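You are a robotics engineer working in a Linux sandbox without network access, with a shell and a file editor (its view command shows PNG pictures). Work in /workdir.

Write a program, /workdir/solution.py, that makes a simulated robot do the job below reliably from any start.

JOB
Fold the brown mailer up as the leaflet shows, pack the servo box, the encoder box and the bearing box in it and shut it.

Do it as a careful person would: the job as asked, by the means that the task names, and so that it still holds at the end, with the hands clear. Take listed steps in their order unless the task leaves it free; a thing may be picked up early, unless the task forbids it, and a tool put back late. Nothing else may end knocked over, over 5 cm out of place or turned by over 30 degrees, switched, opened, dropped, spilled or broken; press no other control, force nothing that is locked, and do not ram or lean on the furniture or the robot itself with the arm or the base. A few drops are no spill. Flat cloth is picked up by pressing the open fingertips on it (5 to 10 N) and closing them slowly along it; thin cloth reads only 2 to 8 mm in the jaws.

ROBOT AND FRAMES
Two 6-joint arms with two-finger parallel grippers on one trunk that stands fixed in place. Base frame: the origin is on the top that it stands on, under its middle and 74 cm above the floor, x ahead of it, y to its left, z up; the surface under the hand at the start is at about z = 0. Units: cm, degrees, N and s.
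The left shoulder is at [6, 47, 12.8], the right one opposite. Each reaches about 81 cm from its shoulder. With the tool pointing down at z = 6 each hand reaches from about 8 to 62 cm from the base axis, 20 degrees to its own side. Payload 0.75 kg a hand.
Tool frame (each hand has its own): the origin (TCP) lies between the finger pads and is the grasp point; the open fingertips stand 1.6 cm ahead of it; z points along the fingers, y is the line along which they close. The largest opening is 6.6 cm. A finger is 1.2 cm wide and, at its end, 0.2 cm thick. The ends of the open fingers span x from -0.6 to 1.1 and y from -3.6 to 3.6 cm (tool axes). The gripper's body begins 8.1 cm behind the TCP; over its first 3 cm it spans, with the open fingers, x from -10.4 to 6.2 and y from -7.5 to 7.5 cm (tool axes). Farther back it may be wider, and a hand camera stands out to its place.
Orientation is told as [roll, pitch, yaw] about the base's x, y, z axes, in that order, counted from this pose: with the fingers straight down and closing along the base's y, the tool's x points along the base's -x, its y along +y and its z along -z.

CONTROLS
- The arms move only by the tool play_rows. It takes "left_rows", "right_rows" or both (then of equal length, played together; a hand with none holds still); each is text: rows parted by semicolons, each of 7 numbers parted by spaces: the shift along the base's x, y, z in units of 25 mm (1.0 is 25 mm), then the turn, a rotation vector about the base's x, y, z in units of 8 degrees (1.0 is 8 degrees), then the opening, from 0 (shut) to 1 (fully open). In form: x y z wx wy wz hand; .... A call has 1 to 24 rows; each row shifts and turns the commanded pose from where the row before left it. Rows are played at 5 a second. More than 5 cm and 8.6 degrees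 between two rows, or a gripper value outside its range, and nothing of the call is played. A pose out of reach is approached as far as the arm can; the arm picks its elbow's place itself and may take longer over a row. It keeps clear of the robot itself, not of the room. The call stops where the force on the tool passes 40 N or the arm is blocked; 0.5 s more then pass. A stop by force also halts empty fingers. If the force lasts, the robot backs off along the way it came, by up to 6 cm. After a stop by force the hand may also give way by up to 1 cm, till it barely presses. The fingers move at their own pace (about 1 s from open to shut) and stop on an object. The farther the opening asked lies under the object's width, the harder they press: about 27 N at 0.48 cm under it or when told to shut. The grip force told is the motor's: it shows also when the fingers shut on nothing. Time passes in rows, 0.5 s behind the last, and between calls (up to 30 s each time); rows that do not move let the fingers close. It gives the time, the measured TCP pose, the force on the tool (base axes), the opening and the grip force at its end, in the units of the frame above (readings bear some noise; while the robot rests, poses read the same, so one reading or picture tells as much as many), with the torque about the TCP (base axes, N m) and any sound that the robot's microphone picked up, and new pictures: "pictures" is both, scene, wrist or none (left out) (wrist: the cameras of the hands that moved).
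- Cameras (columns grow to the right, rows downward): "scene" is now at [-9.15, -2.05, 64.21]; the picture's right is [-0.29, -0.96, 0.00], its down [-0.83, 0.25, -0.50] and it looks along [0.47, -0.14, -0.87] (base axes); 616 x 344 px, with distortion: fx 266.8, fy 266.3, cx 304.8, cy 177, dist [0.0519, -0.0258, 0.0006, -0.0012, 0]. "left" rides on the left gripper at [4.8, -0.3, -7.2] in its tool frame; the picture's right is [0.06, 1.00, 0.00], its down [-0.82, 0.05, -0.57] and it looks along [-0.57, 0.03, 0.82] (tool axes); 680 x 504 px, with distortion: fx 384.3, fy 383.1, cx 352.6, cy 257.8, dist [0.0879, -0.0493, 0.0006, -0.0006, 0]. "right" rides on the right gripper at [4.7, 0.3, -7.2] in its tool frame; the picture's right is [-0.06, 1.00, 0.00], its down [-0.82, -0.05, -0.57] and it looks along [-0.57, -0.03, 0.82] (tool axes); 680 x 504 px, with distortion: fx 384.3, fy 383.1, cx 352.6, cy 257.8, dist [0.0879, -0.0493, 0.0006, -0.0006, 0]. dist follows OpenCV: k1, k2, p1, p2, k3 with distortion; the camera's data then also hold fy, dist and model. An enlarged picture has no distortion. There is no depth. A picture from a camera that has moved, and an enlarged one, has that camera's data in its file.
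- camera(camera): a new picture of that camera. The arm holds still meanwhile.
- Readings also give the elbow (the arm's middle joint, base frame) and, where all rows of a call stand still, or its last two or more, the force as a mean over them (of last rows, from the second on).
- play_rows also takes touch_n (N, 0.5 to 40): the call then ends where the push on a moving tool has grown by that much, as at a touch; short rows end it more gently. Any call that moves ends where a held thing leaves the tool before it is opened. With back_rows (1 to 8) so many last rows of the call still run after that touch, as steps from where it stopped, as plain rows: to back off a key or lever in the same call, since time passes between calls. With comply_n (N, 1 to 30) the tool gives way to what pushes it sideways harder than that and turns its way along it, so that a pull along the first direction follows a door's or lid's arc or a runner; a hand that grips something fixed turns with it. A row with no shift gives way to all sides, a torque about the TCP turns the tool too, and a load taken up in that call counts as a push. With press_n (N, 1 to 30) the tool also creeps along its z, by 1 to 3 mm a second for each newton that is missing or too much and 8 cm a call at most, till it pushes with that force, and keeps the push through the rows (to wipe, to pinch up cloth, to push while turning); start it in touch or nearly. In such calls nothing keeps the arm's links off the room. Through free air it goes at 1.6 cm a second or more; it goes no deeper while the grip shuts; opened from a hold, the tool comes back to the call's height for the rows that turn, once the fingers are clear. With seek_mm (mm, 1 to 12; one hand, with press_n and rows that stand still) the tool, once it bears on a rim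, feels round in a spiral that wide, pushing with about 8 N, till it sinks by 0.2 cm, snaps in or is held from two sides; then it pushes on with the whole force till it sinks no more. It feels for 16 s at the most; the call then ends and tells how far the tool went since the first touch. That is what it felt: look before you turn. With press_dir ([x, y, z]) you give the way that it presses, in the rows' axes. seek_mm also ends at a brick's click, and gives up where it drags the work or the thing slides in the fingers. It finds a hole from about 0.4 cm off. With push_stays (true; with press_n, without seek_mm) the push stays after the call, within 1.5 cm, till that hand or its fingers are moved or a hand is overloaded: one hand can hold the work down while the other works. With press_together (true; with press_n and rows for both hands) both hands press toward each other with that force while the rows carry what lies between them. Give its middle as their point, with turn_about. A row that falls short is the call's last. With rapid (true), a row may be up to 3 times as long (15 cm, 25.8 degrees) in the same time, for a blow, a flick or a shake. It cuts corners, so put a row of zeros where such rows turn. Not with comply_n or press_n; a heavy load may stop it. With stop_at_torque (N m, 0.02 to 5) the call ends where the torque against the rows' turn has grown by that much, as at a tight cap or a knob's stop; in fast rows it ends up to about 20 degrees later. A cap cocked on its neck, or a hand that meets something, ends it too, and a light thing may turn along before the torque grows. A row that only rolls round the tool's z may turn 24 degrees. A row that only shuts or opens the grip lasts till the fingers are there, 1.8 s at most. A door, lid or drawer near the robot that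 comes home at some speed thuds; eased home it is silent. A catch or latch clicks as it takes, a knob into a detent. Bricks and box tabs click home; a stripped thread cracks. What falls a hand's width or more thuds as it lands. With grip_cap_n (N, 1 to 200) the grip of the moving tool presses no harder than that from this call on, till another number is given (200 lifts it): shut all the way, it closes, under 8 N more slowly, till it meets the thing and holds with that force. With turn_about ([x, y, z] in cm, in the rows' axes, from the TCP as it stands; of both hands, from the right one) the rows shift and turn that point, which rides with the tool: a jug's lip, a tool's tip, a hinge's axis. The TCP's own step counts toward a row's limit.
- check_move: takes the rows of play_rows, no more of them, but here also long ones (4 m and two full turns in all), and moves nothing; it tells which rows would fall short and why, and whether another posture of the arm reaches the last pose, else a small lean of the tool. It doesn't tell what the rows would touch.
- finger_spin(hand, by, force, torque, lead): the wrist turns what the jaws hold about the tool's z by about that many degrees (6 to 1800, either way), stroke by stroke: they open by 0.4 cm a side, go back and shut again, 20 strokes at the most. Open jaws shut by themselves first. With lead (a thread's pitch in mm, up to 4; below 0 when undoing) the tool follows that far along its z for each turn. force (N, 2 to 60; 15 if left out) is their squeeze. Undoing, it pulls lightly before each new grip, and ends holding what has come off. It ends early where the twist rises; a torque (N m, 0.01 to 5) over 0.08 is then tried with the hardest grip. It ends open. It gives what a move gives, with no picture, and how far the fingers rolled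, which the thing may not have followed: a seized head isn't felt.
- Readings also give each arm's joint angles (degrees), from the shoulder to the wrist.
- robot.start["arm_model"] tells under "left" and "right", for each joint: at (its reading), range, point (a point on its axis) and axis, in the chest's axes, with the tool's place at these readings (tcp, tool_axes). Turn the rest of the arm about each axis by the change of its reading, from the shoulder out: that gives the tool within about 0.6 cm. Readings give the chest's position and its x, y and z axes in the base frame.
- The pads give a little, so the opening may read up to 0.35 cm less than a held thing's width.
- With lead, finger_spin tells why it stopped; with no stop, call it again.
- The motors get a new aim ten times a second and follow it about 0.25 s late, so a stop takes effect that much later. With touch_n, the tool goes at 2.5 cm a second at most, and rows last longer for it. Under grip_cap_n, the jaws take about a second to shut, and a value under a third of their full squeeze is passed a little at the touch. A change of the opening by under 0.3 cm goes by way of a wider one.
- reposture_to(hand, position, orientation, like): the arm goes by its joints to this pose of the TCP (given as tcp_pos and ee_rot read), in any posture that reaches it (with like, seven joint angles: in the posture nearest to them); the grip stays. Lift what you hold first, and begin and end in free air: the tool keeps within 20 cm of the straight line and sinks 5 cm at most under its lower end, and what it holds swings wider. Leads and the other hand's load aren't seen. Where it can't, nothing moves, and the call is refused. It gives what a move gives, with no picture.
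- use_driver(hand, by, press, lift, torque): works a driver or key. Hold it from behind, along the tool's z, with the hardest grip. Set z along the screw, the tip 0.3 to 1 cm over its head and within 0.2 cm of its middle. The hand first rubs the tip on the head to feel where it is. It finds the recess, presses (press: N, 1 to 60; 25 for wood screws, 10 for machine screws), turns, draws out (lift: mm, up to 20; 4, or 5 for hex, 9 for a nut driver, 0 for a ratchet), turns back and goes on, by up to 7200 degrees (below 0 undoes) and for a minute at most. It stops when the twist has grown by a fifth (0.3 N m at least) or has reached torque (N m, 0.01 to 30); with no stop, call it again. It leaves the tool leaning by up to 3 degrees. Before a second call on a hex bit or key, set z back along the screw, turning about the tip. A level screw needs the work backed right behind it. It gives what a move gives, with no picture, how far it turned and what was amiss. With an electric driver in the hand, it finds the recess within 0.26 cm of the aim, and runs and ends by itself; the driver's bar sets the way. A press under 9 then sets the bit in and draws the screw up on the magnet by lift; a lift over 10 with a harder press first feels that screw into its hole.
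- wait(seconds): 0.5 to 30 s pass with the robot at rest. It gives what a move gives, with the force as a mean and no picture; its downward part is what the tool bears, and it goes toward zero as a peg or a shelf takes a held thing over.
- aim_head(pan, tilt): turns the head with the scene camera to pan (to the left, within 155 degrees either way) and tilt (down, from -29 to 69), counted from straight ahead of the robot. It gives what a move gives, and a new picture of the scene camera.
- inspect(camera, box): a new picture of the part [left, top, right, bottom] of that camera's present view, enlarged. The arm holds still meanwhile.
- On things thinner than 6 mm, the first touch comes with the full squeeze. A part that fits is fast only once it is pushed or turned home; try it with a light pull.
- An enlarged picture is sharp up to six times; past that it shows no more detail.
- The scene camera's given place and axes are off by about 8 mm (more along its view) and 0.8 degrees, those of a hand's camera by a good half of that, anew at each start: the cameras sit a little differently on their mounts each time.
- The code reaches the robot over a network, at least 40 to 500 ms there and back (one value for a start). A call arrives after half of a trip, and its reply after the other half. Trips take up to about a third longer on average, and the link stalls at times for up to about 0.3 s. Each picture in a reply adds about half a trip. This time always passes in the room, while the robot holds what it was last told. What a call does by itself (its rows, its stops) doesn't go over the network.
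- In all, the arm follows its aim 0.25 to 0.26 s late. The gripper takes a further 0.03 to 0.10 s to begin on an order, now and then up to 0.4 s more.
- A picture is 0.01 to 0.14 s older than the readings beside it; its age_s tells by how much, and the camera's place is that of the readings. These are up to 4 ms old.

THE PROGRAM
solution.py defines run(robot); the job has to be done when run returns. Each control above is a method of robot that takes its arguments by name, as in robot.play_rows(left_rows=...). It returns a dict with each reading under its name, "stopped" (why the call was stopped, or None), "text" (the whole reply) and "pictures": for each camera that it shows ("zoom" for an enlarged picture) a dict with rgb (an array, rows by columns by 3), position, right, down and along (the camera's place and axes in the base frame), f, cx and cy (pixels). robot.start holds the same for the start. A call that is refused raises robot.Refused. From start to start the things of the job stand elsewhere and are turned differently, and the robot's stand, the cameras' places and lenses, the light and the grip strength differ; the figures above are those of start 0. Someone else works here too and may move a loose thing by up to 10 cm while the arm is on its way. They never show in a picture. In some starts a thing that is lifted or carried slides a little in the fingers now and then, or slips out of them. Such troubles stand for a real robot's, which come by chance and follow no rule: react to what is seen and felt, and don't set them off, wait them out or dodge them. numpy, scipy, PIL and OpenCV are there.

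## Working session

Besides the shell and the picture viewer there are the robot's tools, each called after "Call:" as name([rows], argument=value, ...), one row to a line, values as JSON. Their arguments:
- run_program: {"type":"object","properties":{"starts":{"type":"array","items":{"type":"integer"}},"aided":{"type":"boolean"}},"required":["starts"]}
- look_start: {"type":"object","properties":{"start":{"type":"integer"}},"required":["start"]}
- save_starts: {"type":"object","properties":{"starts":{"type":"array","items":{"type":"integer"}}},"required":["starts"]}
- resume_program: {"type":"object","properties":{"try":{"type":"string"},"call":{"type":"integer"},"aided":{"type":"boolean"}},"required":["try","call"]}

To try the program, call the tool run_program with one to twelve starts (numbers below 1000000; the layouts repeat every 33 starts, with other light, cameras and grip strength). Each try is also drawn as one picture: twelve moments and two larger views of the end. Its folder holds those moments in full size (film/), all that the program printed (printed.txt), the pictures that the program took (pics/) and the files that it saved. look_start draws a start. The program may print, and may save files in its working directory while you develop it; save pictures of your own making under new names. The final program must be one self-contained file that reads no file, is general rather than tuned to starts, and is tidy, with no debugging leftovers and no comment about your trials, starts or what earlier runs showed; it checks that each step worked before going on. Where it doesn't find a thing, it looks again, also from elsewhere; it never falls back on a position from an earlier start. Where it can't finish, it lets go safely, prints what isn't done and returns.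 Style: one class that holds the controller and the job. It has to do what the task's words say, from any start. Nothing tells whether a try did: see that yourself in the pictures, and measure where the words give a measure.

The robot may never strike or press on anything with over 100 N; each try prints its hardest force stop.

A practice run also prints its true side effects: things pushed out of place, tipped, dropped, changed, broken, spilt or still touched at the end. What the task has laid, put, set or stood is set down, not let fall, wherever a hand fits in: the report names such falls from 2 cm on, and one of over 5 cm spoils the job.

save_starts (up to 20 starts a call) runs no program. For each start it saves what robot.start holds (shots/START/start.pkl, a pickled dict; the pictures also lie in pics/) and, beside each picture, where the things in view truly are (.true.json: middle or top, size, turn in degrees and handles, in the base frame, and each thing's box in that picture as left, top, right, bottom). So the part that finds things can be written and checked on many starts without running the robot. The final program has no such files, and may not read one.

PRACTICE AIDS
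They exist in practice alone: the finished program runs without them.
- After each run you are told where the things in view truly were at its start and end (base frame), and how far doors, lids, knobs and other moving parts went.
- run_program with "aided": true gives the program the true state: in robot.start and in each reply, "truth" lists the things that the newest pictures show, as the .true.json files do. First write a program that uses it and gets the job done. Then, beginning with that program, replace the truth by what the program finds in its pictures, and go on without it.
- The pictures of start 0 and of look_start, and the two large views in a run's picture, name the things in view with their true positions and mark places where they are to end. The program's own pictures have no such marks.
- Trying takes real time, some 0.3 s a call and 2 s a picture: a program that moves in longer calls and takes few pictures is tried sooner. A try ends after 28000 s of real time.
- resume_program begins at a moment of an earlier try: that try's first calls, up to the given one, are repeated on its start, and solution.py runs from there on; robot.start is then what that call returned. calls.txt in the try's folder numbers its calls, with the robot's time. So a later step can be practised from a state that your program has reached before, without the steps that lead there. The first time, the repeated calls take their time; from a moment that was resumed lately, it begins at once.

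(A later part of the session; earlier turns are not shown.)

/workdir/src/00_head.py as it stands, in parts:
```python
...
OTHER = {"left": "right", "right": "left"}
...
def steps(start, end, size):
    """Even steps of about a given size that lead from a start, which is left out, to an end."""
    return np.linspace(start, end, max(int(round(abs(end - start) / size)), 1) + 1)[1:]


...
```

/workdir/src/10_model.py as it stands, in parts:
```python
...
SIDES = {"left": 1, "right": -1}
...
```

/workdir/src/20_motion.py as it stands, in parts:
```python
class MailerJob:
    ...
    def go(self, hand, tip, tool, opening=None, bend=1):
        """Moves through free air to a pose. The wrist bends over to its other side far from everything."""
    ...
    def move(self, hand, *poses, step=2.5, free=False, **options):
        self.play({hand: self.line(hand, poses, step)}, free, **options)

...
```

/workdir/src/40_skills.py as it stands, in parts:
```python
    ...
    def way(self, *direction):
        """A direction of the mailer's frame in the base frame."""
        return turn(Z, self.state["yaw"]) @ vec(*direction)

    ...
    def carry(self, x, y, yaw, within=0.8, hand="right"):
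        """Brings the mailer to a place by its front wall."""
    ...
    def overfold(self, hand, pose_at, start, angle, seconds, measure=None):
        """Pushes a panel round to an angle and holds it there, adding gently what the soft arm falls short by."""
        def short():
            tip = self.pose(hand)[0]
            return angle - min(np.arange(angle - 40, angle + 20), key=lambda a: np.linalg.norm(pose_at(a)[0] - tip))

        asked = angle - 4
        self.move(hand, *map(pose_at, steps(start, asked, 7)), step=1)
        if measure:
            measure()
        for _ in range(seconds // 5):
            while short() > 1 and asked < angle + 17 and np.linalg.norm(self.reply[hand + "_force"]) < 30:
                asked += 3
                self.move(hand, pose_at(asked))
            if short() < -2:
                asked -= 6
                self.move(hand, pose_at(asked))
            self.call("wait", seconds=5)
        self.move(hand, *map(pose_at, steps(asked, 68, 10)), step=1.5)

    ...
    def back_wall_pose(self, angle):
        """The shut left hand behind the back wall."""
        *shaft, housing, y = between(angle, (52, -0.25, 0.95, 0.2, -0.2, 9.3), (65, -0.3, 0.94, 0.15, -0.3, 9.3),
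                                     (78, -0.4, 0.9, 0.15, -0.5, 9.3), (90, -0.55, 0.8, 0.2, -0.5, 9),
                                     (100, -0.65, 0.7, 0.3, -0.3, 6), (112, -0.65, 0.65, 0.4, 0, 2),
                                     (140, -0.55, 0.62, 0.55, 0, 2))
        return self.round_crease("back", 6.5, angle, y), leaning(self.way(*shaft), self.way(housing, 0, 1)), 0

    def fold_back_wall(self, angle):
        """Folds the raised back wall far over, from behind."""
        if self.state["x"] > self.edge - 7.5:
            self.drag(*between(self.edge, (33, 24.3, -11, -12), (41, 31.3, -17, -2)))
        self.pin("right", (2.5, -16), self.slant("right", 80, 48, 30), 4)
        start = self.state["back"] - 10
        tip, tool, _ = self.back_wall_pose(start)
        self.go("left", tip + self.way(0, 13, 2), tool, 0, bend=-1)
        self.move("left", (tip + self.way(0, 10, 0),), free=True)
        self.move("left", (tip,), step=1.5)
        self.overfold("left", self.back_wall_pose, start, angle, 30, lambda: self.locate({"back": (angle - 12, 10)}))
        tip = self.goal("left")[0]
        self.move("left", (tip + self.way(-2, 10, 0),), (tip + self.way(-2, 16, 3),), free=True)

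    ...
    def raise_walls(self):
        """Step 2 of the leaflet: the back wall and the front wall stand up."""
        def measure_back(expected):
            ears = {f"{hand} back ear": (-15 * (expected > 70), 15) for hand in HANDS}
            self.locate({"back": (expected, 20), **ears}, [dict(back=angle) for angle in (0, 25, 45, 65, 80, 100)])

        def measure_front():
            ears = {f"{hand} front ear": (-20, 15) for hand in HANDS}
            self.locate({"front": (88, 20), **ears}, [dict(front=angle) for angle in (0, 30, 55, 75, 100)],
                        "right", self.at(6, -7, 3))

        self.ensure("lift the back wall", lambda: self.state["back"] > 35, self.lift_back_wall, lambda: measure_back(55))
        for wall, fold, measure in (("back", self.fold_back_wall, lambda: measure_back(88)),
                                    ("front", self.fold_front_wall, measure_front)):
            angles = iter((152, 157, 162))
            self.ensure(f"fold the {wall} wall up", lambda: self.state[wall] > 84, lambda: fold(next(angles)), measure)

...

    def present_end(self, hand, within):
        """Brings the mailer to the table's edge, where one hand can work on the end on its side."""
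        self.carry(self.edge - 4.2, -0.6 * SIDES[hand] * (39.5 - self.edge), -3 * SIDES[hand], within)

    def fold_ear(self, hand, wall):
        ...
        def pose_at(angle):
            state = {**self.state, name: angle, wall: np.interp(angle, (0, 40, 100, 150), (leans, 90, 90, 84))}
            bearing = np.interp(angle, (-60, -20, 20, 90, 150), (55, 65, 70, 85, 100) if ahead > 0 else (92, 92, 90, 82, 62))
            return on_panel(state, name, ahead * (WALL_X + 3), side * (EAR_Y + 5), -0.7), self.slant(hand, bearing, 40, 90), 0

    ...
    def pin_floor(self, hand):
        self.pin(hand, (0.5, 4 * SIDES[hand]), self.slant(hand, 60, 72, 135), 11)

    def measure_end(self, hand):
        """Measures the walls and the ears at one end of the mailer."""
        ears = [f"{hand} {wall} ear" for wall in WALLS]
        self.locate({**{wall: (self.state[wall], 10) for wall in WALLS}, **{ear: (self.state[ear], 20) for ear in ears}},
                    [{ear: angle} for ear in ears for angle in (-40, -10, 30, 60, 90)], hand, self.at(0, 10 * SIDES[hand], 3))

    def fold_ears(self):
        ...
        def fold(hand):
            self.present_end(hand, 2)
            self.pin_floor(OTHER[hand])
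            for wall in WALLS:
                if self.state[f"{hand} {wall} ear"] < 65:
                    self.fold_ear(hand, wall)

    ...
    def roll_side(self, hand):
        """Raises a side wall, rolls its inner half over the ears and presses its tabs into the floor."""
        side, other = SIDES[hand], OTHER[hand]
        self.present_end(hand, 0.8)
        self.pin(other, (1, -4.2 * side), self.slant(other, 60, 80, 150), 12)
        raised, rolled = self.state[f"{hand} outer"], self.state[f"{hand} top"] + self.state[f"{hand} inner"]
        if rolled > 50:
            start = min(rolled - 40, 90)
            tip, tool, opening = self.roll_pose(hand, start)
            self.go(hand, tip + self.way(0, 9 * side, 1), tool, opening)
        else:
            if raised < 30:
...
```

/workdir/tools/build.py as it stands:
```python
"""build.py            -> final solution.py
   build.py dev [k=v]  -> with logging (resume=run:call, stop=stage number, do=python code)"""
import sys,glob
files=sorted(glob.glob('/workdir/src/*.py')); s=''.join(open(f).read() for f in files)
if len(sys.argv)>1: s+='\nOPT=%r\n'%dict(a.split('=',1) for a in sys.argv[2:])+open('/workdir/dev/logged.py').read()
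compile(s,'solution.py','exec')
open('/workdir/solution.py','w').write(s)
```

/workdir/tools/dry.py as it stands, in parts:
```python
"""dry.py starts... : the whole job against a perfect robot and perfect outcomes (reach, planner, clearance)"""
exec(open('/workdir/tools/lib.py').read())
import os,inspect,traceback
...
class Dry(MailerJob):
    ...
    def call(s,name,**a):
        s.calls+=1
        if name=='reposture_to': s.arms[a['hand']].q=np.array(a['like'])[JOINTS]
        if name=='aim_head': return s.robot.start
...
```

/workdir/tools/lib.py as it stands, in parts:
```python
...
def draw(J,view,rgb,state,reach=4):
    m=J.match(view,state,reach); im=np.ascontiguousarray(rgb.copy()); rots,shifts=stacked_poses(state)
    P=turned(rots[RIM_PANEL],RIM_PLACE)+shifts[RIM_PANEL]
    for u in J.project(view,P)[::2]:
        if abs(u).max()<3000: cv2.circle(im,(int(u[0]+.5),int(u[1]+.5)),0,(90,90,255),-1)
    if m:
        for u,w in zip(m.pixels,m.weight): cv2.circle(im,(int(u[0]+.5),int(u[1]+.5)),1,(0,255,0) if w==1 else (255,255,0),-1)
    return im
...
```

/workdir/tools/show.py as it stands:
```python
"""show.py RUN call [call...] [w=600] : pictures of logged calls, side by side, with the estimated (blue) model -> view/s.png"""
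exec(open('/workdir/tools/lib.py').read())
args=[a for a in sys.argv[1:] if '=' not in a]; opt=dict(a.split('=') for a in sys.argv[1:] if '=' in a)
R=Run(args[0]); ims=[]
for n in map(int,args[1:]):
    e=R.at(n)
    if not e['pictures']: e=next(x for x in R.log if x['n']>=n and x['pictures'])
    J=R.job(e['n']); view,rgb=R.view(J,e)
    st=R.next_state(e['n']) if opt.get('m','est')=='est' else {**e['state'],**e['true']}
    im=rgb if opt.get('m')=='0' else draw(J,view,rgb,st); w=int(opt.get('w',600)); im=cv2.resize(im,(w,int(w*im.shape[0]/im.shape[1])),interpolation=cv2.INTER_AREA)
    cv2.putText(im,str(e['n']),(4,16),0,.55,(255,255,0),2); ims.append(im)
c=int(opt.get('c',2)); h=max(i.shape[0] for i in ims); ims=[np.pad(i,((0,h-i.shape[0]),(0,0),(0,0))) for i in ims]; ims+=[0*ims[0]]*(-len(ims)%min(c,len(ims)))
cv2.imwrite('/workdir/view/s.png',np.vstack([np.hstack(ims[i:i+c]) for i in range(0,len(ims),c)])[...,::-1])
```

```bash
cd /workdir; python3 tools/cl.py 056 183 311 | grep -v "press/\|back_out\|go/\|look/" | cut -c1-175; python3 tools/show.py 056 204 247 298 w=520 c=3
```

```text
186 fold_back/raise_wal  l[-11.8 19.7 4.1] miss[0.3 0.3 0.3] F[-5 16 21] op0.0  
187 fold_back/raise_wal  l[-11.8 9.4 4.0] miss[0.2 0.1 0.2] F[-3 15 11] op0.0  
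188 overfold/fold_back  l[-2.2 1.4 4.8] miss[-0.8 -0.6 0.8] F[-12 21 12] op0.0 LbackE=-2 back=138 RbackE=-4 lid=2  
190 overfold/fold_back  l[-2.0 1.3 4.6] miss[-0.8 -0.6 0.8] F[-11 16 11] op0.0 LbackE=-7 back=141 RbackE=-8  
191 overfold/fold_back  l[-1.9 1.3 4.5] miss[-0.9 -0.6 1.0] F[-10 10 14] op0.0 LbackE=-12 back=143 RbackE=-12  
192 overfold/fold_back  l[-1.9 1.3 4.3] miss[-0.9 -0.6 1.1] F[-12 10 15] op0.0 LbackE=-16 back=144 RbackE=-16  
193 overfold/fold_back  l[-1.8 1.3 4.2] miss[-1.0 -0.6 1.3] F[-13 16 17] op0.0 LbackE=-20 back=146 RbackE=-20  
194 overfold/fold_back  l[-1.7 1.1 4.1] miss[-0.9 -0.8 1.6] F[-17 23 17] op0.0 x=29.2 LbackE=-24 RbackE=-24  
195 overfold/fold_back wait l[-1.4 1.0 3.9] miss[-0.6 -0.9 1.3] F[-12 15 12] op0.0 r[2.5 -16.3 0.7] miss[0.9 0.5 -0.6] F[-0 -4 29] op0.0 LbackE=-37 back=150 RbackE=-37  
196 overfold/fold_back  l[-1.4 1.0 3.8] miss[-0.7 -0.9 1.5] F[-5 -2 12] op0.0 LbackE=-39 RbackE=-39  
197 overfold/fold_back wait l[-1.4 1.1 3.7] miss[-0.7 -0.8 1.5] F[-4 -3 10] op0.0 r[2.5 -16.3 0.7] miss[0.9 0.5 -0.6] F[1 -3 28] op0.0 LbackE=-44 RbackE=-44  
198 overfold/fold_back wait l[-1.3 1.1 3.6] miss[-0.7 -0.8 1.4] F[-5 1 10] op0.0 r[2.5 -16.3 0.7] miss[0.9 0.5 -0.6] F[1 -2 28] op0.0 LbackE=-47 back=153 RbackE=-47  
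199 overfold/fold_back wait l[-1.3 1.1 3.6] miss[-0.6 -0.8 1.3] F[-4 -0 10] op0.0 r[2.5 -16.2 0.7] miss[0.9 0.5 -0.6] F[1 -3 29] op0.0 LbackE=-50 RbackE=-50  
200 overfold/fold_back wait l[-1.3 1.1 3.5] miss[-0.5 -0.8 1.2] F[-3 -1 9] op0.0 r[2.4 -16.2 0.7] miss[0.9 0.5 -0.6] F[1 -2 28] op0.0 LbackE=-54 back=155 RbackE=-54  
201 overfold/fold_back wait l[-1.3 1.2 3.4] miss[-0.5 -0.7 1.2] F[-3 -0 9] op0.0 r[2.4 -16.2 0.7] miss[0.9 0.5 -0.6] F[1 -3 28] op0.0 LbackE=-56 RbackE=-56  
202 overfold/fold_back  l[-9.7 8.9 6.7] miss[0.3 -0.2 0.7] F[-4 6 14] op0.0 LbackE=-21 back=86 RbackE=-30  
203 fold_back/raise_wal  l[-12.2 24.9 8.6] miss[0.1 -0.1 -0.4] F[4 -9 -15] op0.0 LbackE=-24  
206 fold_back/raise_wal  l[-9.3 19.4 6.1] miss[0.1 0.1 0.1] F[-4 9 10] op0.0  
207 fold_back/raise_wal  l[-8.4 9.7 5.9] miss[0.5 0.3 -0.2] F[-4 18 8] op0.0 LbackE=-134 back=83 lid=-0  
208 overfold/fold_back  l[-4.0 6.6 6.5] miss[-3.5 3.9 2.9] F[2 -9 -0] op0.0 x=28.8 y=-15.7 LbackE=-140 back=147 RbackE=-33 lid=2 STOP 
224 fold_fron/raise_wal  r[15.1 8.8 -2.8] miss[-0.1 0.1 -0.0] F[4 1 4] op0.0  
225 fold_fron/raise_wal  r[13.4 8.6 -0.3] miss[0.6 -0.6 -0.3] F[21 8 -12] op0.0 x=28.3 yaw=-6 tilt=2 Louter=2 front=15  
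226 overfold/fold_fron  r[3.1 9.2 4.2] miss[0.5 0.1 0.6] F[9 1 7] op0.0 y=-16.2 tilt=0 LfrontE=-2 Louter=-0 front=136  
228 overfold/fold_fron  r[3.2 9.1 4.2] miss[0.8 0.4 0.8] F[15 12 -2] op0.0 x=27.7 yaw=-8 LfrontE=-4 RfrontE=-4  
229 overfold/fold_fron  r[2.9 9.1 4.1] miss[0.8 0.3 1.0] F[11 6 12] op0.0 front=139  
230 overfold/fold_fron  r[2.8 9.1 4.0] miss[0.8 0.3 1.1] F[10 4 14] op0.0 LfrontE=-8 front=141 RfrontE=-8  
231 overfold/fold_fron  r[2.7 9.1 3.8] miss[0.9 0.3 1.2] F[10 -0 16] op0.0 LfrontE=-12 front=143 RfrontE=-12  
232 overfold/fold_fron  r[2.7 9.1 3.7] miss[0.9 0.3 1.4] F[7 -2 19] op0.0 LfrontE=-15 front=144 RfrontE=-15  
233 overfold/fold_fron  r[2.6 9.1 3.6] miss[0.9 0.3 1.6] F[8 -4 22] op0.0 LfrontE=-19 RfrontE=-19  
234 overfold/fold_fron  r[2.5 9.1 3.6] miss[1.0 0.3 1.8] F[7 -6 23] op0.0 LfrontE=-22 front=147 RfrontE=-22  
235 overfold/fold_fron wait l[-1.6 16.6 0.3] miss[0.8 -1.5 -0.7] F[-5 4 28] op0.0 r[2.3 9.1 3.3] miss[0.8 0.3 1.5] F[4 -5 20] op0.0 LfrontE=-35 front=150 RfrontE=-35  
236 overfold/fold_fron wait l[-1.6 16.6 0.3] miss[0.8 -1.5 -0.7] F[-4 4 28] op0.0 r[2.1 9.1 2.8] miss[0.5 0.3 1.0] F[4 -2 16] op0.0 LfrontE=-59 front=157 RfrontE=-59  
237 overfold/fold_fron  r[2.1 9.1 2.8] miss[0.4 0.3 0.5] F[-5 -6 8] op0.0 LfrontE=-61 RfrontE=-61  
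238 overfold/fold_fron wait l[-1.6 16.6 0.3] miss[0.8 -1.5 -0.7] F[-5 4 28] op0.0 r[2.1 9.1 2.8] miss[0.4 0.3 0.5] F[-3 -5 9] op0.0  
239 overfold/fold_fron  r[2.2 8.9 3.2] miss[0.2 0.1 0.4] F[7 8 -5] op0.0 LfrontE=-54 front=153 RfrontE=-54  
240 overfold/fold_fron wait l[-1.5 16.6 0.3] miss[0.8 -1.5 -0.7] F[-5 4 28] op0.0 r[2.3 8.9 3.4] miss[0.2 0.1 0.6] F[7 5 -4] op0.0 LfrontE=-43 front=150 RfrontE=-43  
241 overfold/fold_fron wait l[-1.5 16.6 0.3] miss[0.8 -1.5 -0.7] F[-5 4 27] op0.0 r[2.4 8.9 3.5] miss[0.3 0.1 0.7] F[6 5 -3] op0.0 LfrontE=-40 RfrontE=-40  
242 overfold/fold_fron  r[2.3 9.0 3.3] miss[0.4 0.2 0.7] F[4 -4 13] op0.0  
243 overfold/fold_fron wait l[-1.5 16.6 0.3] miss[0.8 -1.5 -0.7] F[-4 3 27] op0.0 r[2.2 9.0 3.1] miss[0.3 0.2 0.5] F[1 -3 10] op0.0 LfrontE=-50 front=153 RfrontE=-50  
244 overfold/fold_fron  r[9.7 9.1 5.1] miss[0.0 -0.1 -0.1] F[-14 -8 3] op0.0 LfrontE=-32 front=93 RfrontE=-32  
254 carry/present_e  r[6.5 -4.9 8.2] miss[-0.3 0.1 -0.1] F[0 -0 6] op4.5  
255 carry/present_e  r[7.2 -5.1 3.7] miss[0.1 -0.1 -0.1] F[0 0 7] op4.5  
256 carry/present_e  r[6.7 -5.2 3.8] miss[-0.0 -0.1 0.0] F[10 8 0] op0.3 x=27.7 front=89 back=93  
258 carry/present_e  r[6.6 -5.0 3.9] miss[0.1 -0.1 0.0] F[-11 -12 -0] op0.2 x=34.9 y=-0.6 yaw=-4  
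259 carry/present_e  r[6.5 -4.9 3.8] miss[0.1 0.0 -0.1] F[2 2 6] op4.0  
260 carry/present_e  r[8.6 -5.1 11.8] miss[0.2 -0.2 -0.1] F[-13 -12 -4] op4.0  
270 fold_ear/fold  l[-10.6 17.1 3.3] miss[0.1 0.0 0.1] F[-8 9 5] op0.0  
271 fold_ear/fold  l[-10.0 14.3 3.2] miss[-0.0 0.1 -0.1] F[-9 9 4] op0.0  
272 overfold/fold_ear  l[-2.6 7.7 3.3] miss[-0.1 0.1 -0.1] F[-14 9 3] op0.0  
273 overfold/fold_ear  l[-3.5 6.8 3.4] miss[-0.0 0.1 -0.0] F[-14 9 2] op0.0  
274 overfold/fold_ear  l[-3.7 6.6 3.4] miss[-0.0 0.0 -0.1] F[-15 10 3] op0.0  
275 overfold/fold_ear wait l[-3.8 6.5 3.4] miss[-0.0 -0.1 -0.1] F[-9 5 3] op0.0 r[0.4 -4.2 0.4] miss[0.6 0.9 -0.7] F[-2 -5 24] op0.0  
276 overfold/fold_ear wait l[-3.8 6.4 3.4] miss[-0.0 -0.1 -0.1] F[-5 5 2] op0.0 r[0.4 -4.2 0.4] miss[0.6 0.9 -0.7] F[-2 -4 22] op0.0  
277 overfold/fold_ear wait l[-3.8 6.4 3.4] miss[-0.0 -0.1 -0.1] F[-4 3 2] op0.0 r[0.4 -4.1 0.4] miss[0.6 1.0 -0.7] F[-1 -4 25] op0.0  
278 overfold/fold_ear wait l[-3.8 6.4 3.3] miss[-0.0 -0.1 -0.1] F[-3 2 2] op0.0 r[0.4 -4.1 0.4] miss[0.6 1.0 -0.7] F[-1 -4 24] op0.0  
279 overfold/fold_ear  l[-2.3 13.0 3.2] miss[-0.0 0.0 0.0] F[13 -8 -7] op0.0  
280 fold_ear/fold  l[-2.2 21.1 11.0] miss[-0.1 0.1 -0.2] F[-2 -0 -10] op0.0  
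282 fold_ear/fold  l[12.8 15.2 3.4] miss[0.2 0.0 0.0] F[6 -1 6] op0.0  
283 fold_ear/fold  l[11.0 12.7 3.9] miss[0.0 -0.0 0.5] F[28 -9 -4] op0.0  
284 overfold/fold_ear  l[2.0 9.4 3.3] miss[0.2 0.3 -0.0] F[13 -5 -7] op0.0 y=-0.3 LfrontE=108 front=91  
285 overfold/fold_ear  l[3.4 6.6 3.4] miss[-0.2 0.1 -0.1] F[-12 11 4] op0.0 LfrontE=142 front=83  
286 overfold/fold_ear  l[3.7 6.5 3.3] miss[-0.1 0.1 -0.1] F[-13 10 4] op0.0 LfrontE=145  
287 overfold/fold_ear  l[3.9 6.3 3.3] miss[-0.1 0.1 -0.1] F[-13 10 5] op0.0 LfrontE=148  
288 overfold/fold_ear wait l[4.0 6.2 3.3] miss[-0.0 0.0 -0.1] F[-8 7 4] op0.0 r[0.5 -4.2 0.4] miss[0.7 1.0 -0.7] F[-3 -5 24] op0.0  
289 overfold/fold_ear wait l[4.1 6.2 3.3] miss[0.0 -0.0 -0.1] F[-6 5 2] op0.0 r[0.5 -4.2 0.4] miss[0.7 1.1 -0.7] F[-2 -5 23] op0.0 LfrontE=150  
290 overfold/fold_ear  l[3.5 6.6 3.6] miss[-0.1 -0.0 0.1] F[12 -10 -8] op0.0 LfrontE=142  
291 overfold/fold_ear wait l[3.4 6.7 3.7] miss[-0.2 0.1 0.2] F[7 -8 -6] op0.0 r[0.5 -4.1 0.3] miss[0.7 1.1 -0.7] F[-2 -6 24] op0.0  
292 overfold/fold_ear  l[3.7 6.5 3.4] miss[-0.1 0.1 -0.1] F[-12 10 5] op0.0 LfrontE=144  
293 overfold/fold_ear  l[3.9 6.3 3.4] miss[-0.1 0.1 -0.1] F[-12 11 4] op0.0 LfrontE=147  
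294 overfold/fold_ear wait l[4.0 6.2 3.4] miss[-0.1 0.0 -0.1] F[-8 7 2] op0.0 r[0.5 -4.1 0.3] miss[0.7 1.1 -0.7] F[-1 -3 25] op0.0 LfrontE=149  
295 overfold/fold_ear  l[2.1 12.9 3.1] miss[-0.2 0.1 -0.0] F[-15 6 3] op0.0 LfrontE=89  
296 fold_ear/fold  l[2.3 20.9 10.9] miss[-0.1 0.0 -0.2] F[-1 -1 -10] op0.0  
301 fold_ear/fold  l[-14.3 9.7 3.3] miss[-0.1 0.1 0.0] F[-9 8 5] op0.0  
302 fold_ear/fold  l[-13.0 8.1 3.7] miss[-0.8 -0.3 0.4] F[-20 8 10] op0.0 x=35.5 yaw=-6 LbackE=-91 back=102 lid=-1  
303 overfold/fold_ear  l[-6.1 12.6 3.0] miss[-0.5 0.2 -0.2] F[-20 10 5] op0.0 x=36.5 yaw=-12 LbackE=11  
304 overfold/fold_ear  l[-7.1 9.8 2.8] miss[1.5 4.3 -0.7] F[11 -1 -1] op0.0 x=38.0 y=-1.5 yaw=-21 LbackE=9 STOP 
```

View /workdir/view/s.png

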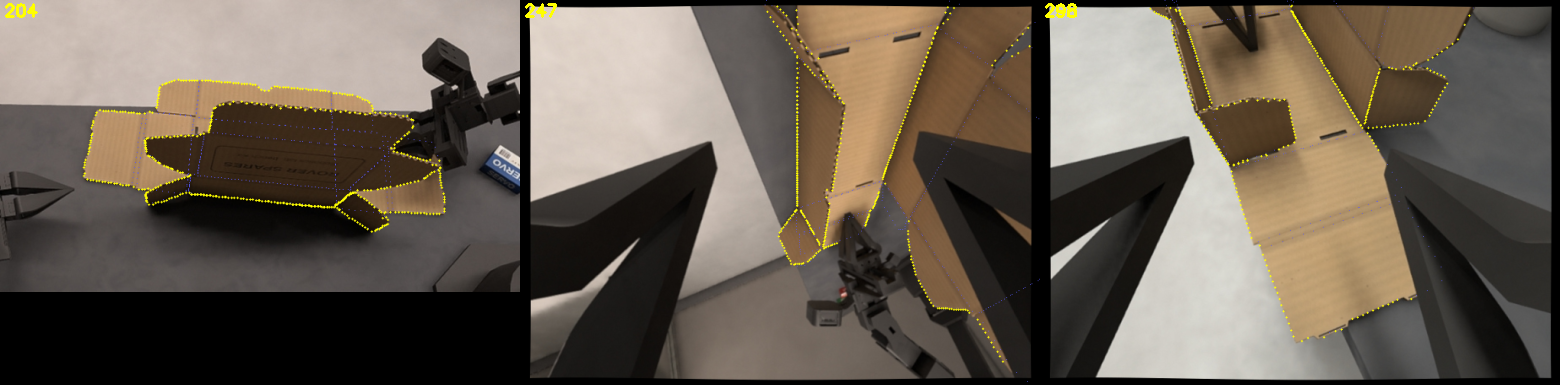

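```bash
cd /workdir && python3 - <<'E'
p='src/40_skills.py'; s=open(p).read()
s=s.replace('''            if short() < -2:
                asked -= 6
                self.move(hand, pose_at(asked))
            self.call("wait", seconds=5)
        self.move(hand, *map(pose_at, steps(asked, 68, 10)), step=1.5)''','''            if short() < -3:
                asked -= 4
                self.move(hand, pose_at(asked))
            self.call("wait", seconds=5)
        self.move(hand, *map(pose_at, [*steps(asked, 112, 8), *steps(112, 72, 3)]), step=1.5)''')
s=s.replace('''        start = self.state["back"] - 10
        tip, tool, _ = self.back_wall_pose(start)
        self.go("left", tip + self.way(0, 13, 2), tool, 0, bend=-1)
        self.move("left", (tip + self.way(0, 10, 0),), free=True)
        self.move("left", (tip,), step=1.5)''','''        start = min(self.state["back"] - 10, 58)
        tip, tool, _ = self.back_wall_pose(start)
        self.go("left", tip + self.way(-3, 13, 2), tool, 0, bend=-1)
        self.move("left", (tip + self.way(-3, 10, 0.5),), free=True)
        self.move("left", (tip + self.way(-2, 5, 0.5),), (tip,), step=1.5)''')
s=s.replace('''self.move("left", (tip + self.way(-2, 10, 0),), (tip + self.way(-2, 16, 3),), free=True)''','''self.move("left", (tip + self.way(-2.5, 3, 0),), (tip + self.way(-4, 10, 0),), (tip + self.way(-3, 16, 3),), free=True)''')
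s=s.replace('lambda: self.state[wall] > 84, lambda: fold(next(angles))','lambda: self.state[wall] > 76, lambda: fold(next(angles))')
s=s.replace('''    def present_end(self, hand, within):
        """Brings the mailer to the table's edge, where one hand can work on the end on its side."""
        self.carry(self.edge - 4.2, -0.6 * SIDES[hand] * (39.5 - self.edge), -3 * SIDES[hand], within)
''','''    def present_end(self, hand, x, within):
        """Brings the mailer to a distance ahead, so that one hand can work on the end on its side."""
        self.carry(x, -0.6 * SIDES[hand] * (35.3 - x), -3 * SIDES[hand], within)
''')
s=s.replace('''            self.present_end(hand, 2)
            self.pin_floor(OTHER[hand])
''','''            self.present_end(hand, min(self.edge - 4.2, 31), 2)
            self.pin_floor(OTHER[hand])
            self.measure_end(hand)
''').replace('self.present_end(hand, 0.8)','self.present_end(hand, self.edge - 4.2, 0.8)')
s=s.replace('for angle in (-40, -10, 30, 60, 90)]','for angle in (-75, -40, -10, 30, 60, 90)]')
open(p,'w').write(s)
p='tools/lib.py'; s=open(p).read(); s=s.replace('(0,255,0) if w==1 else','(0,255,0) if w>.6 else'); open(p,'w').write(s)
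E
python3 tools/dry.py 0 18 | cut -c1-150; python3 tools/build.py dev resume=056:204 tries=2
```

```text
   0 left ['go', 'press'] hands 0.5 [51. 32. 60.  9. 84. 83.]
   0 left ['stow', 'w'] reach 57 [64. 39. 58. 17. 86. 61.]
The mailer is folded, packed and shut.
0 calls 476 pics 85 27s
   18 left ['go', 'fold_back_wall'] folded 163 [ 59.  13. 163. -28. -75. -10.]
   18 left ['fold_back_wall', 'w'] folded 166 [ 52.   5. 166. -30. -74. -17.]
   18 left ['go', 'press'] folded 163 [ 25. -10. 115.   0. -35.   0.]
The mailer is folded, packed and shut.
18 calls 468 pics 83 31s
```

```bash
cd /workdir && python3 tools/build.py dev stop=1 tries=2
```

```text
(no output)
```

Call:
run_program(starts=[18,11,15], aided=true)

```text
start 18: the program ran to its end; ended at 205 s after 104 calls; force stops 0; side effects: none; picture: runs/057_start18/film.png
truly, at the start (base frame, cm): brown mailer middle [21.1, -5.9, 0.2], turned 108.0 degrees; servo box middle [21.4, -45.8, 0.9], turned -12.0 degrees; brown mailer inside top [20.7, -6.0, 0.3], turned 108.0 degrees; encoder box middle [22.3, 29.8, 0.8], turned 150.0 degrees; bearing box middle [3.5, 23.1, 0.8], turned -82.0 degrees; brown mailer left inner wall middle [28.0, -27.2, 0.2], turned to 0.0 degrees (shut 90.0, open 0.0); brown mailer left front ear middle [34.9, -15.6, 0.2], turned to -0.0 degrees (shut 90.0, open 0.0); brown mailer right front ear middle [26.6, 10.1, 0.2], turned to -0.0 degrees (shut 90.0, open 0.0); brown mailer left wall top middle [26.8, -23.4, 0.2], turned to 0.0 degrees (shut 90.0, open 0.0); brown mailer left outer wall middle [25.6, -19.7, 0.2], turned to 0.0 degrees (shut 90.0, open 0.0); brown mailer front wall middle [30.9, -2.7, 0.2], turned to 0.0 degrees (shut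 90.0, open 0.0); brown mailer right outer wall middle [16.6, 7.9, 0.2], turned to -0.0 degrees (shut 90.0, open 0.0); brown mailer right wall top middle [15.4, 11.7, 0.2], turned to 0.0 degrees (shut 90.0, open 0.0); brown mailer right inner wall middle [14.2, 15.5, 0.2], turned to 0.0 degrees (shut 90.0, open 0.0); brown mailer left back ear middle [15.6, -21.8, 0.2], turned to 0.0 degrees (shut 90.0, open 0.0); brown mailer right back ear middle [7.3, 3.8, 0.2], turned to 0.0 degrees (shut 90.0, open 0.0)
truly, at the end (base frame, cm): brown mailer middle [21.1, -5.9, 0.2], turned 108.0 degrees; servo box middle [28.1, -52.0, 0.9], turned 1.0 degrees; brown mailer inside top [20.7, -6.0, 0.3], turned 108.0 degrees; encoder box middle [27.7, 52.2, 0.8], turned -180.0 degrees; bearing box middle [28.1, 42.7, 0.8], turned 0.0 degrees; brown mailer left inner wall middle [28.0, -27.2, 0.2], turned to 0.0 degrees (shut 90.0, open 0.0); brown mailer left wall top middle [26.8, -23.4, 0.2], turned to 0.0 degrees (shut 90.0, open 0.0); brown mailer left outer wall middle [25.6, -19.7, 0.2], turned to 0.0 degrees (shut 90.0, open 0.0); brown mailer left back ear middle [15.6, -21.8, 0.2], turned to 0.0 degrees (shut 90.0, open 0.0); brown mailer left front ear middle [34.9, -15.6, 0.2], turned to -0.0 degrees (shut 90.0, open 0.0); brown mailer left lid wing middle [5.4, -24.0, 0.2], turned to 0.0 degrees (shut 90.0, open 0.0); brown mailer right inner wall middle [14.2, 15.5, 0.2], turned to 0.0 degrees (shut 90.0, open 0.0); brown mailer right front ear middle [26.6, 10.1, 0.2], turned to -0.0 degrees (shut 90.0, open 0.0); brown mailer right wall top middle [15.4, 11.7, 0.2], turned to 0.0 degrees (shut 90.0, open 0.0); brown mailer right outer wall middle [16.6, 7.9,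 0.2], turned to -0.0 degrees (shut 90.0, open 0.0); brown mailer back wall middle [11.3, -9.0, 0.2], turned to -0.0 degrees (shut 90.0, open 0.0)
truly, parts that move: brown mailer left inner wall turns from 90 (shut) to 0 (open) degrees: 0 at the start, 0 to 0 on the way, 0 at the end; brown mailer left front ear turns from 90 (shut) to 0 (open) degrees: -0 at the start, -0 to -0 on the way, -0 at the end; brown mailer right front ear turns from 90 (shut) to 0 (open) degrees: -0 at the start, -0 to -0 on the way, -0 at the end; brown mailer left wall top turns from 90 (shut) to 0 (open) degrees: 0 at the start, 0 to 0 on the way, 0 at the end; brown mailer left outer wall turns from 90 (shut) to 0 (open) degrees: 0 at the start, 0 to 0 on the way, 0 at the end; brown mailer front wall turns from 90 (shut) to 0 (open) degrees: 0 at the start, 0 to 0 on the way, 0 at the end; brown mailer right outer wall turns from 90 (shut) to 0 (open) degrees: -0 at the start, -0 to -0 on the way, -0 at the end; brown mailer right wall top turns from 90 (shut) to 0 (open) degrees: 0 at the start, 0 to 0 on the way, 0 at the end
The mailer is folded, packed and shut.

start 11: the program ran to its end; ended at 313 s after 157 calls; force stops 0; side effects: none; picture: runs/057_start11/film.png
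truly, at the start (base frame, cm): brown mailer middle [17.3, 0.4, 0.2], turned 59.0 degrees; servo box middle [21.1, -35.5, 0.9], turned 94.0 degrees; brown mailer inside top [17.0, 0.6, 0.3], turned 59.0 degrees; encoder box middle [19.8, 27.8, 0.8], turned -87.0 degrees; bearing box middle [11.0, 34.3, 0.8], turned -148.0 degrees; brown mailer front wall middle [26.1, -4.9, 0.2], turned to 0.0 degrees (shut 90.0, open 0.0); brown mailer right front ear middle [33.0, 6.8, 0.2], turned to -0.0 degrees (shut 90.0, open 0.0); brown mailer left front ear middle [19.1, -16.4, 0.2], turned to -0.0 degrees (shut 90.0, open 0.0); brown mailer right inner wall middle [28.8, 19.7, 0.2], turned to 0.0 degrees (shut 90.0, open 0.0); brown mailer right outer wall middle [24.7, 12.9, 0.2], turned to -0.0 degrees (shut 90.0, open 0.0); brown mailer right wall top middle [26.8, 16.3, 0.2], turned to 0.0 degrees (shut 90.0, open 0.0); brown mailer left outer wall middle [9.9, -12.0, 0.2], turned to 0.0 degrees (shut 90.0, open 0.0); brown mailer back wall middle [8.4, 5.7, 0.2], turned to -0.0 degrees (shut 90.0, open 0.0); brown mailer left wall top middle [7.8, -15.5, 0.2], turned to 0.0 degrees (shut 90.0, open 0.0); brown mailer right back ear middle [15.5, 17.2, 0.2], turned to 0.0 degrees (shut 90.0, open 0.0); brown mailer left inner wall middle [5.8, -18.8, 0.2], turned to 0.0 degrees (shut 90.0, open 0.0)
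truly, at the end (base frame, cm): brown mailer middle [17.3, 0.4, 0.2], turned 59.0 degrees; servo box middle [28.7, -52.0, 0.9], turned -178.0 degrees; brown mailer inside top [17.0, 0.6, 0.3], turned 59.0 degrees; encoder box middle [27.3, 52.4, 0.8], turned 0.0 degrees; bearing box middle [11.0, 34.3, 0.8], turned -148.0 degrees; brown mailer right inner wall middle [28.8, 19.7, 0.2], turned to 0.0 degrees (shut 90.0, open 0.0); brown mailer right wall top middle [26.8, 16.3, 0.2], turned to 0.0 degrees (shut 90.0, open 0.0); brown mailer left front ear middle [19.1, -16.4, 0.2], turned to -0.0 degrees (shut 90.0, open 0.0); brown mailer right back ear middle [15.5, 17.2, 0.2], turned to 0.0 degrees (shut 90.0, open 0.0); brown mailer right outer wall middle [24.7, 12.9, 0.2], turned to -0.0 degrees (shut 90.0, open 0.0); brown mailer right lid wing middle [6.1, 21.6, 0.2], turned to 0.0 degrees (shut 90.0, open 0.0); brown mailer left inner wall middle [5.8, -18.8, 0.2], turned to 0.0 degrees (shut 90.0, open 0.0); brown mailer left wall top middle [7.8, -15.5, 0.2], turned to 0.0 degrees (shut 90.0, open 0.0); brown mailer left outer wall middle [9.9, -12.0, 0.2], turned to 0.0 degrees (shut 90.0, open 0.0); brown mailer right front ear middle [33.0, 6.8, 0.2], turned to -0.0 degrees (shut 90.0, open 0.0); brown mailer front wall middle [26.1, -4.9, 0.2], turned to 0.0 degrees (shut 90.0, open 0.0)
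truly, parts that move: brown mailer front wall turns from 90 (shut) to 0 (open) degrees: 0 at the start, 0 to 0 on the way, 0 at the end; brown mailer right front ear turns from 90 (shut) to 0 (open) degrees: -0 at the start, -0 to -0 on the way, -0 at the end; brown mailer left front ear turns from 90 (shut) to 0 (open) degrees: -0 at the start, -0 to -0 on the way, -0 at the end; brown mailer right inner wall turns from 90 (shut) to 0 (open) degrees: 0 at the start, 0 to 0 on the way, 0 at the end; brown mailer right outer wall turns from 90 (shut) to 0 (open) degrees: -0 at the start, -0 to -0 on the way, -0 at the end; brown mailer right wall top turns from 90 (shut) to 0 (open) degrees: 0 at the start, 0 to 0 on the way, 0 at the end; brown mailer left outer wall turns from 90 (shut) to 0 (open) degrees: 0 at the start, 0 to 0 on the way, 0 at the end; brown mailer back wall turns from 90 (shut) to 0 (open) degrees: -0 at the start, -0 to -0 on the way, -0 at the end
clear the boxes away: the bearing box is no longer where it was
clear the boxes away: the bearing box is not between the fingers
clear the boxes away: the bearing box is no longer where it was
clear the boxes away: the bearing box is not between the fingers
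clear the boxes away: the bearing box is no longer where it was
Stopped, could not clear the boxes away. Not done: making room on the table, raising the front and back wall, folding the ears, locking the side walls, folding the lid's flaps, packing the boxes, shutting the lid.

start 15: the program ran to its end; ended at 216 s after 124 calls; force stops 0; side effects: none; picture: runs/057_start15/film.png
truly, at the start (base frame, cm): brown mailer middle [22.5, -2.3, 0.2], turned 123.0 degrees; servo box middle [5.5, -31.3, 0.9], turned -37.0 degrees; brown mailer inside top [22.2, -2.5, 0.3], turned 123.0 degrees; encoder box middle [23.6, 26.5, 0.8], turned 69.0 degrees; bearing box middle [1.9, 24.3, 0.8], turned -77.0 degrees; brown mailer left front ear middle [38.4, -8.0, 0.2], turned to -0.0 degrees (shut 90.0, open 0.0); brown mailer left outer wall middle [30.5, -14.4, 0.2], turned to 0.0 degrees (shut 90.0, open 0.0); brown mailer right front ear middle [23.6, 14.5, 0.2], turned to -0.0 degrees (shut 90.0, open 0.0); brown mailer left wall top middle [32.6, -17.8, 0.2], turned to 0.0 degrees (shut 90.0, open 0.0); brown mailer left inner wall middle [34.8, -21.1, 0.2], turned to 0.0 degrees (shut 90.0, open 0.0); brown mailer front wall middle [31.1, 3.3, 0.2], turned to 0.0 degrees (shut 90.0, open 0.0); brown mailer left back ear middle [21.4, -19.2, 0.2], turned to 0.0 degrees (shut 90.0, open 0.0); brown mailer back wall middle [13.9, -8.0, 0.2], turned to -0.0 degrees (shut 90.0, open 0.0); brown mailer right outer wall middle [14.5, 9.8, 0.2], turned to -0.0 degrees (shut 90.0, open 0.0); brown mailer right wall top middle [12.4, 13.1, 0.2], turned to 0.0 degrees (shut 90.0, open 0.0); brown mailer right inner wall middle [10.2, 16.4, 0.2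], turned to 0.0 degrees (shut 90.0, open 0.0)
truly, at the end (base frame, cm): brown mailer middle [22.5, -2.3, 0.2], turned 123.0 degrees; servo box middle [5.5, -31.3, 0.9], turned -37.0 degrees; brown mailer inside top [22.2, -2.5, 0.3], turned 123.0 degrees; encoder box middle [27.6, 51.9, 0.8], turned -1.0 degrees; bearing box middle [1.9, 24.3, 0.8], turned -77.0 degrees; brown mailer left inner wall middle [34.8, -21.1, 0.2], turned to 0.0 degrees (shut 90.0, open 0.0); brown mailer left back ear middle [21.4, -19.2, 0.2], turned to 0.0 degrees (shut 90.0, open 0.0); brown mailer left lid wing middle [12.2, -24.0, 0.2], turned to 0.0 degrees (shut 90.0, open 0.0); brown mailer left wall top middle [32.6, -17.8, 0.2], turned to 0.0 degrees (shut 90.0, open 0.0); brown mailer left outer wall middle [30.5, -14.4, 0.2], turned to 0.0 degrees (shut 90.0, open 0.0); brown mailer right front ear middle [23.6, 14.5, 0.2], turned to -0.0 degrees (shut 90.0, open 0.0); brown mailer right inner wall middle [10.2, 16.4, 0.2], turned to 0.0 degrees (shut 90.0, open 0.0); brown mailer right wall top middle [12.4, 13.1, 0.2], turned to 0.0 degrees (shut 90.0, open 0.0); brown mailer right outer wall middle [14.5, 9.8, 0.2], turned to -0.0 degrees (shut 90.0, open 0.0); brown mailer left front ear middle [38.4, -8.0, 0.2], turned to -0.0 degrees (shut 90.0, open 0.0); brown mailer lid middle [5.4, -13.5, 0.2], turned to -0.0 degrees (shut 90.0, open 0.0)
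truly, parts that move: brown mailer left front ear turns from 90 (shut) to 0 (open) degrees: -0 at the start, -0 to -0 on the way, -0 at the end; brown mailer left outer wall turns from 90 (shut) to 0 (open) degrees: 0 at the start, 0 to 0 on the way, 0 at the end; brown mailer right front ear turns from 90 (shut) to 0 (open) degrees: -0 at the start, -0 to -0 on the way, -0 at the end; brown mailer left wall top turns from 90 (shut) to 0 (open) degrees: 0 at the start, 0 to 0 on the way, 0 at the end; brown mailer left inner wall turns from 90 (shut) to 0 (open) degrees: 0 at the start, 0 to 0 on the way, 0 at the end; brown mailer front wall turns from 90 (shut) to 0 (open) degrees: 0 at the start, 0 to 0 on the way, 0 at the end; brown mailer left back ear turns from 90 (shut) to 0 (open) degrees: 0 at the start, 0 to 0 on the way, 0 at the end; brown mailer back wall turns from 90 (shut) to 0 (open) degrees: -0 at the start, -0 to -0 on the way, -0 at the end
clear the boxes away: the servo box is not between the fingers
clear the boxes away: the servo box is not between the fingers
clear the boxes away: the servo box is no longer where it was
clear the boxes away: the servo box is no longer where it was
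clear the boxes away: the servo box is not between the fingers
clear the boxes away: the servo box is no longer where it was
Stopped, could not clear the boxes away. Not done: making room on the table, raising the front and back wall, folding the ears, locking the side walls, folding the lid's flaps, packing the boxes, shutting the lid.
```

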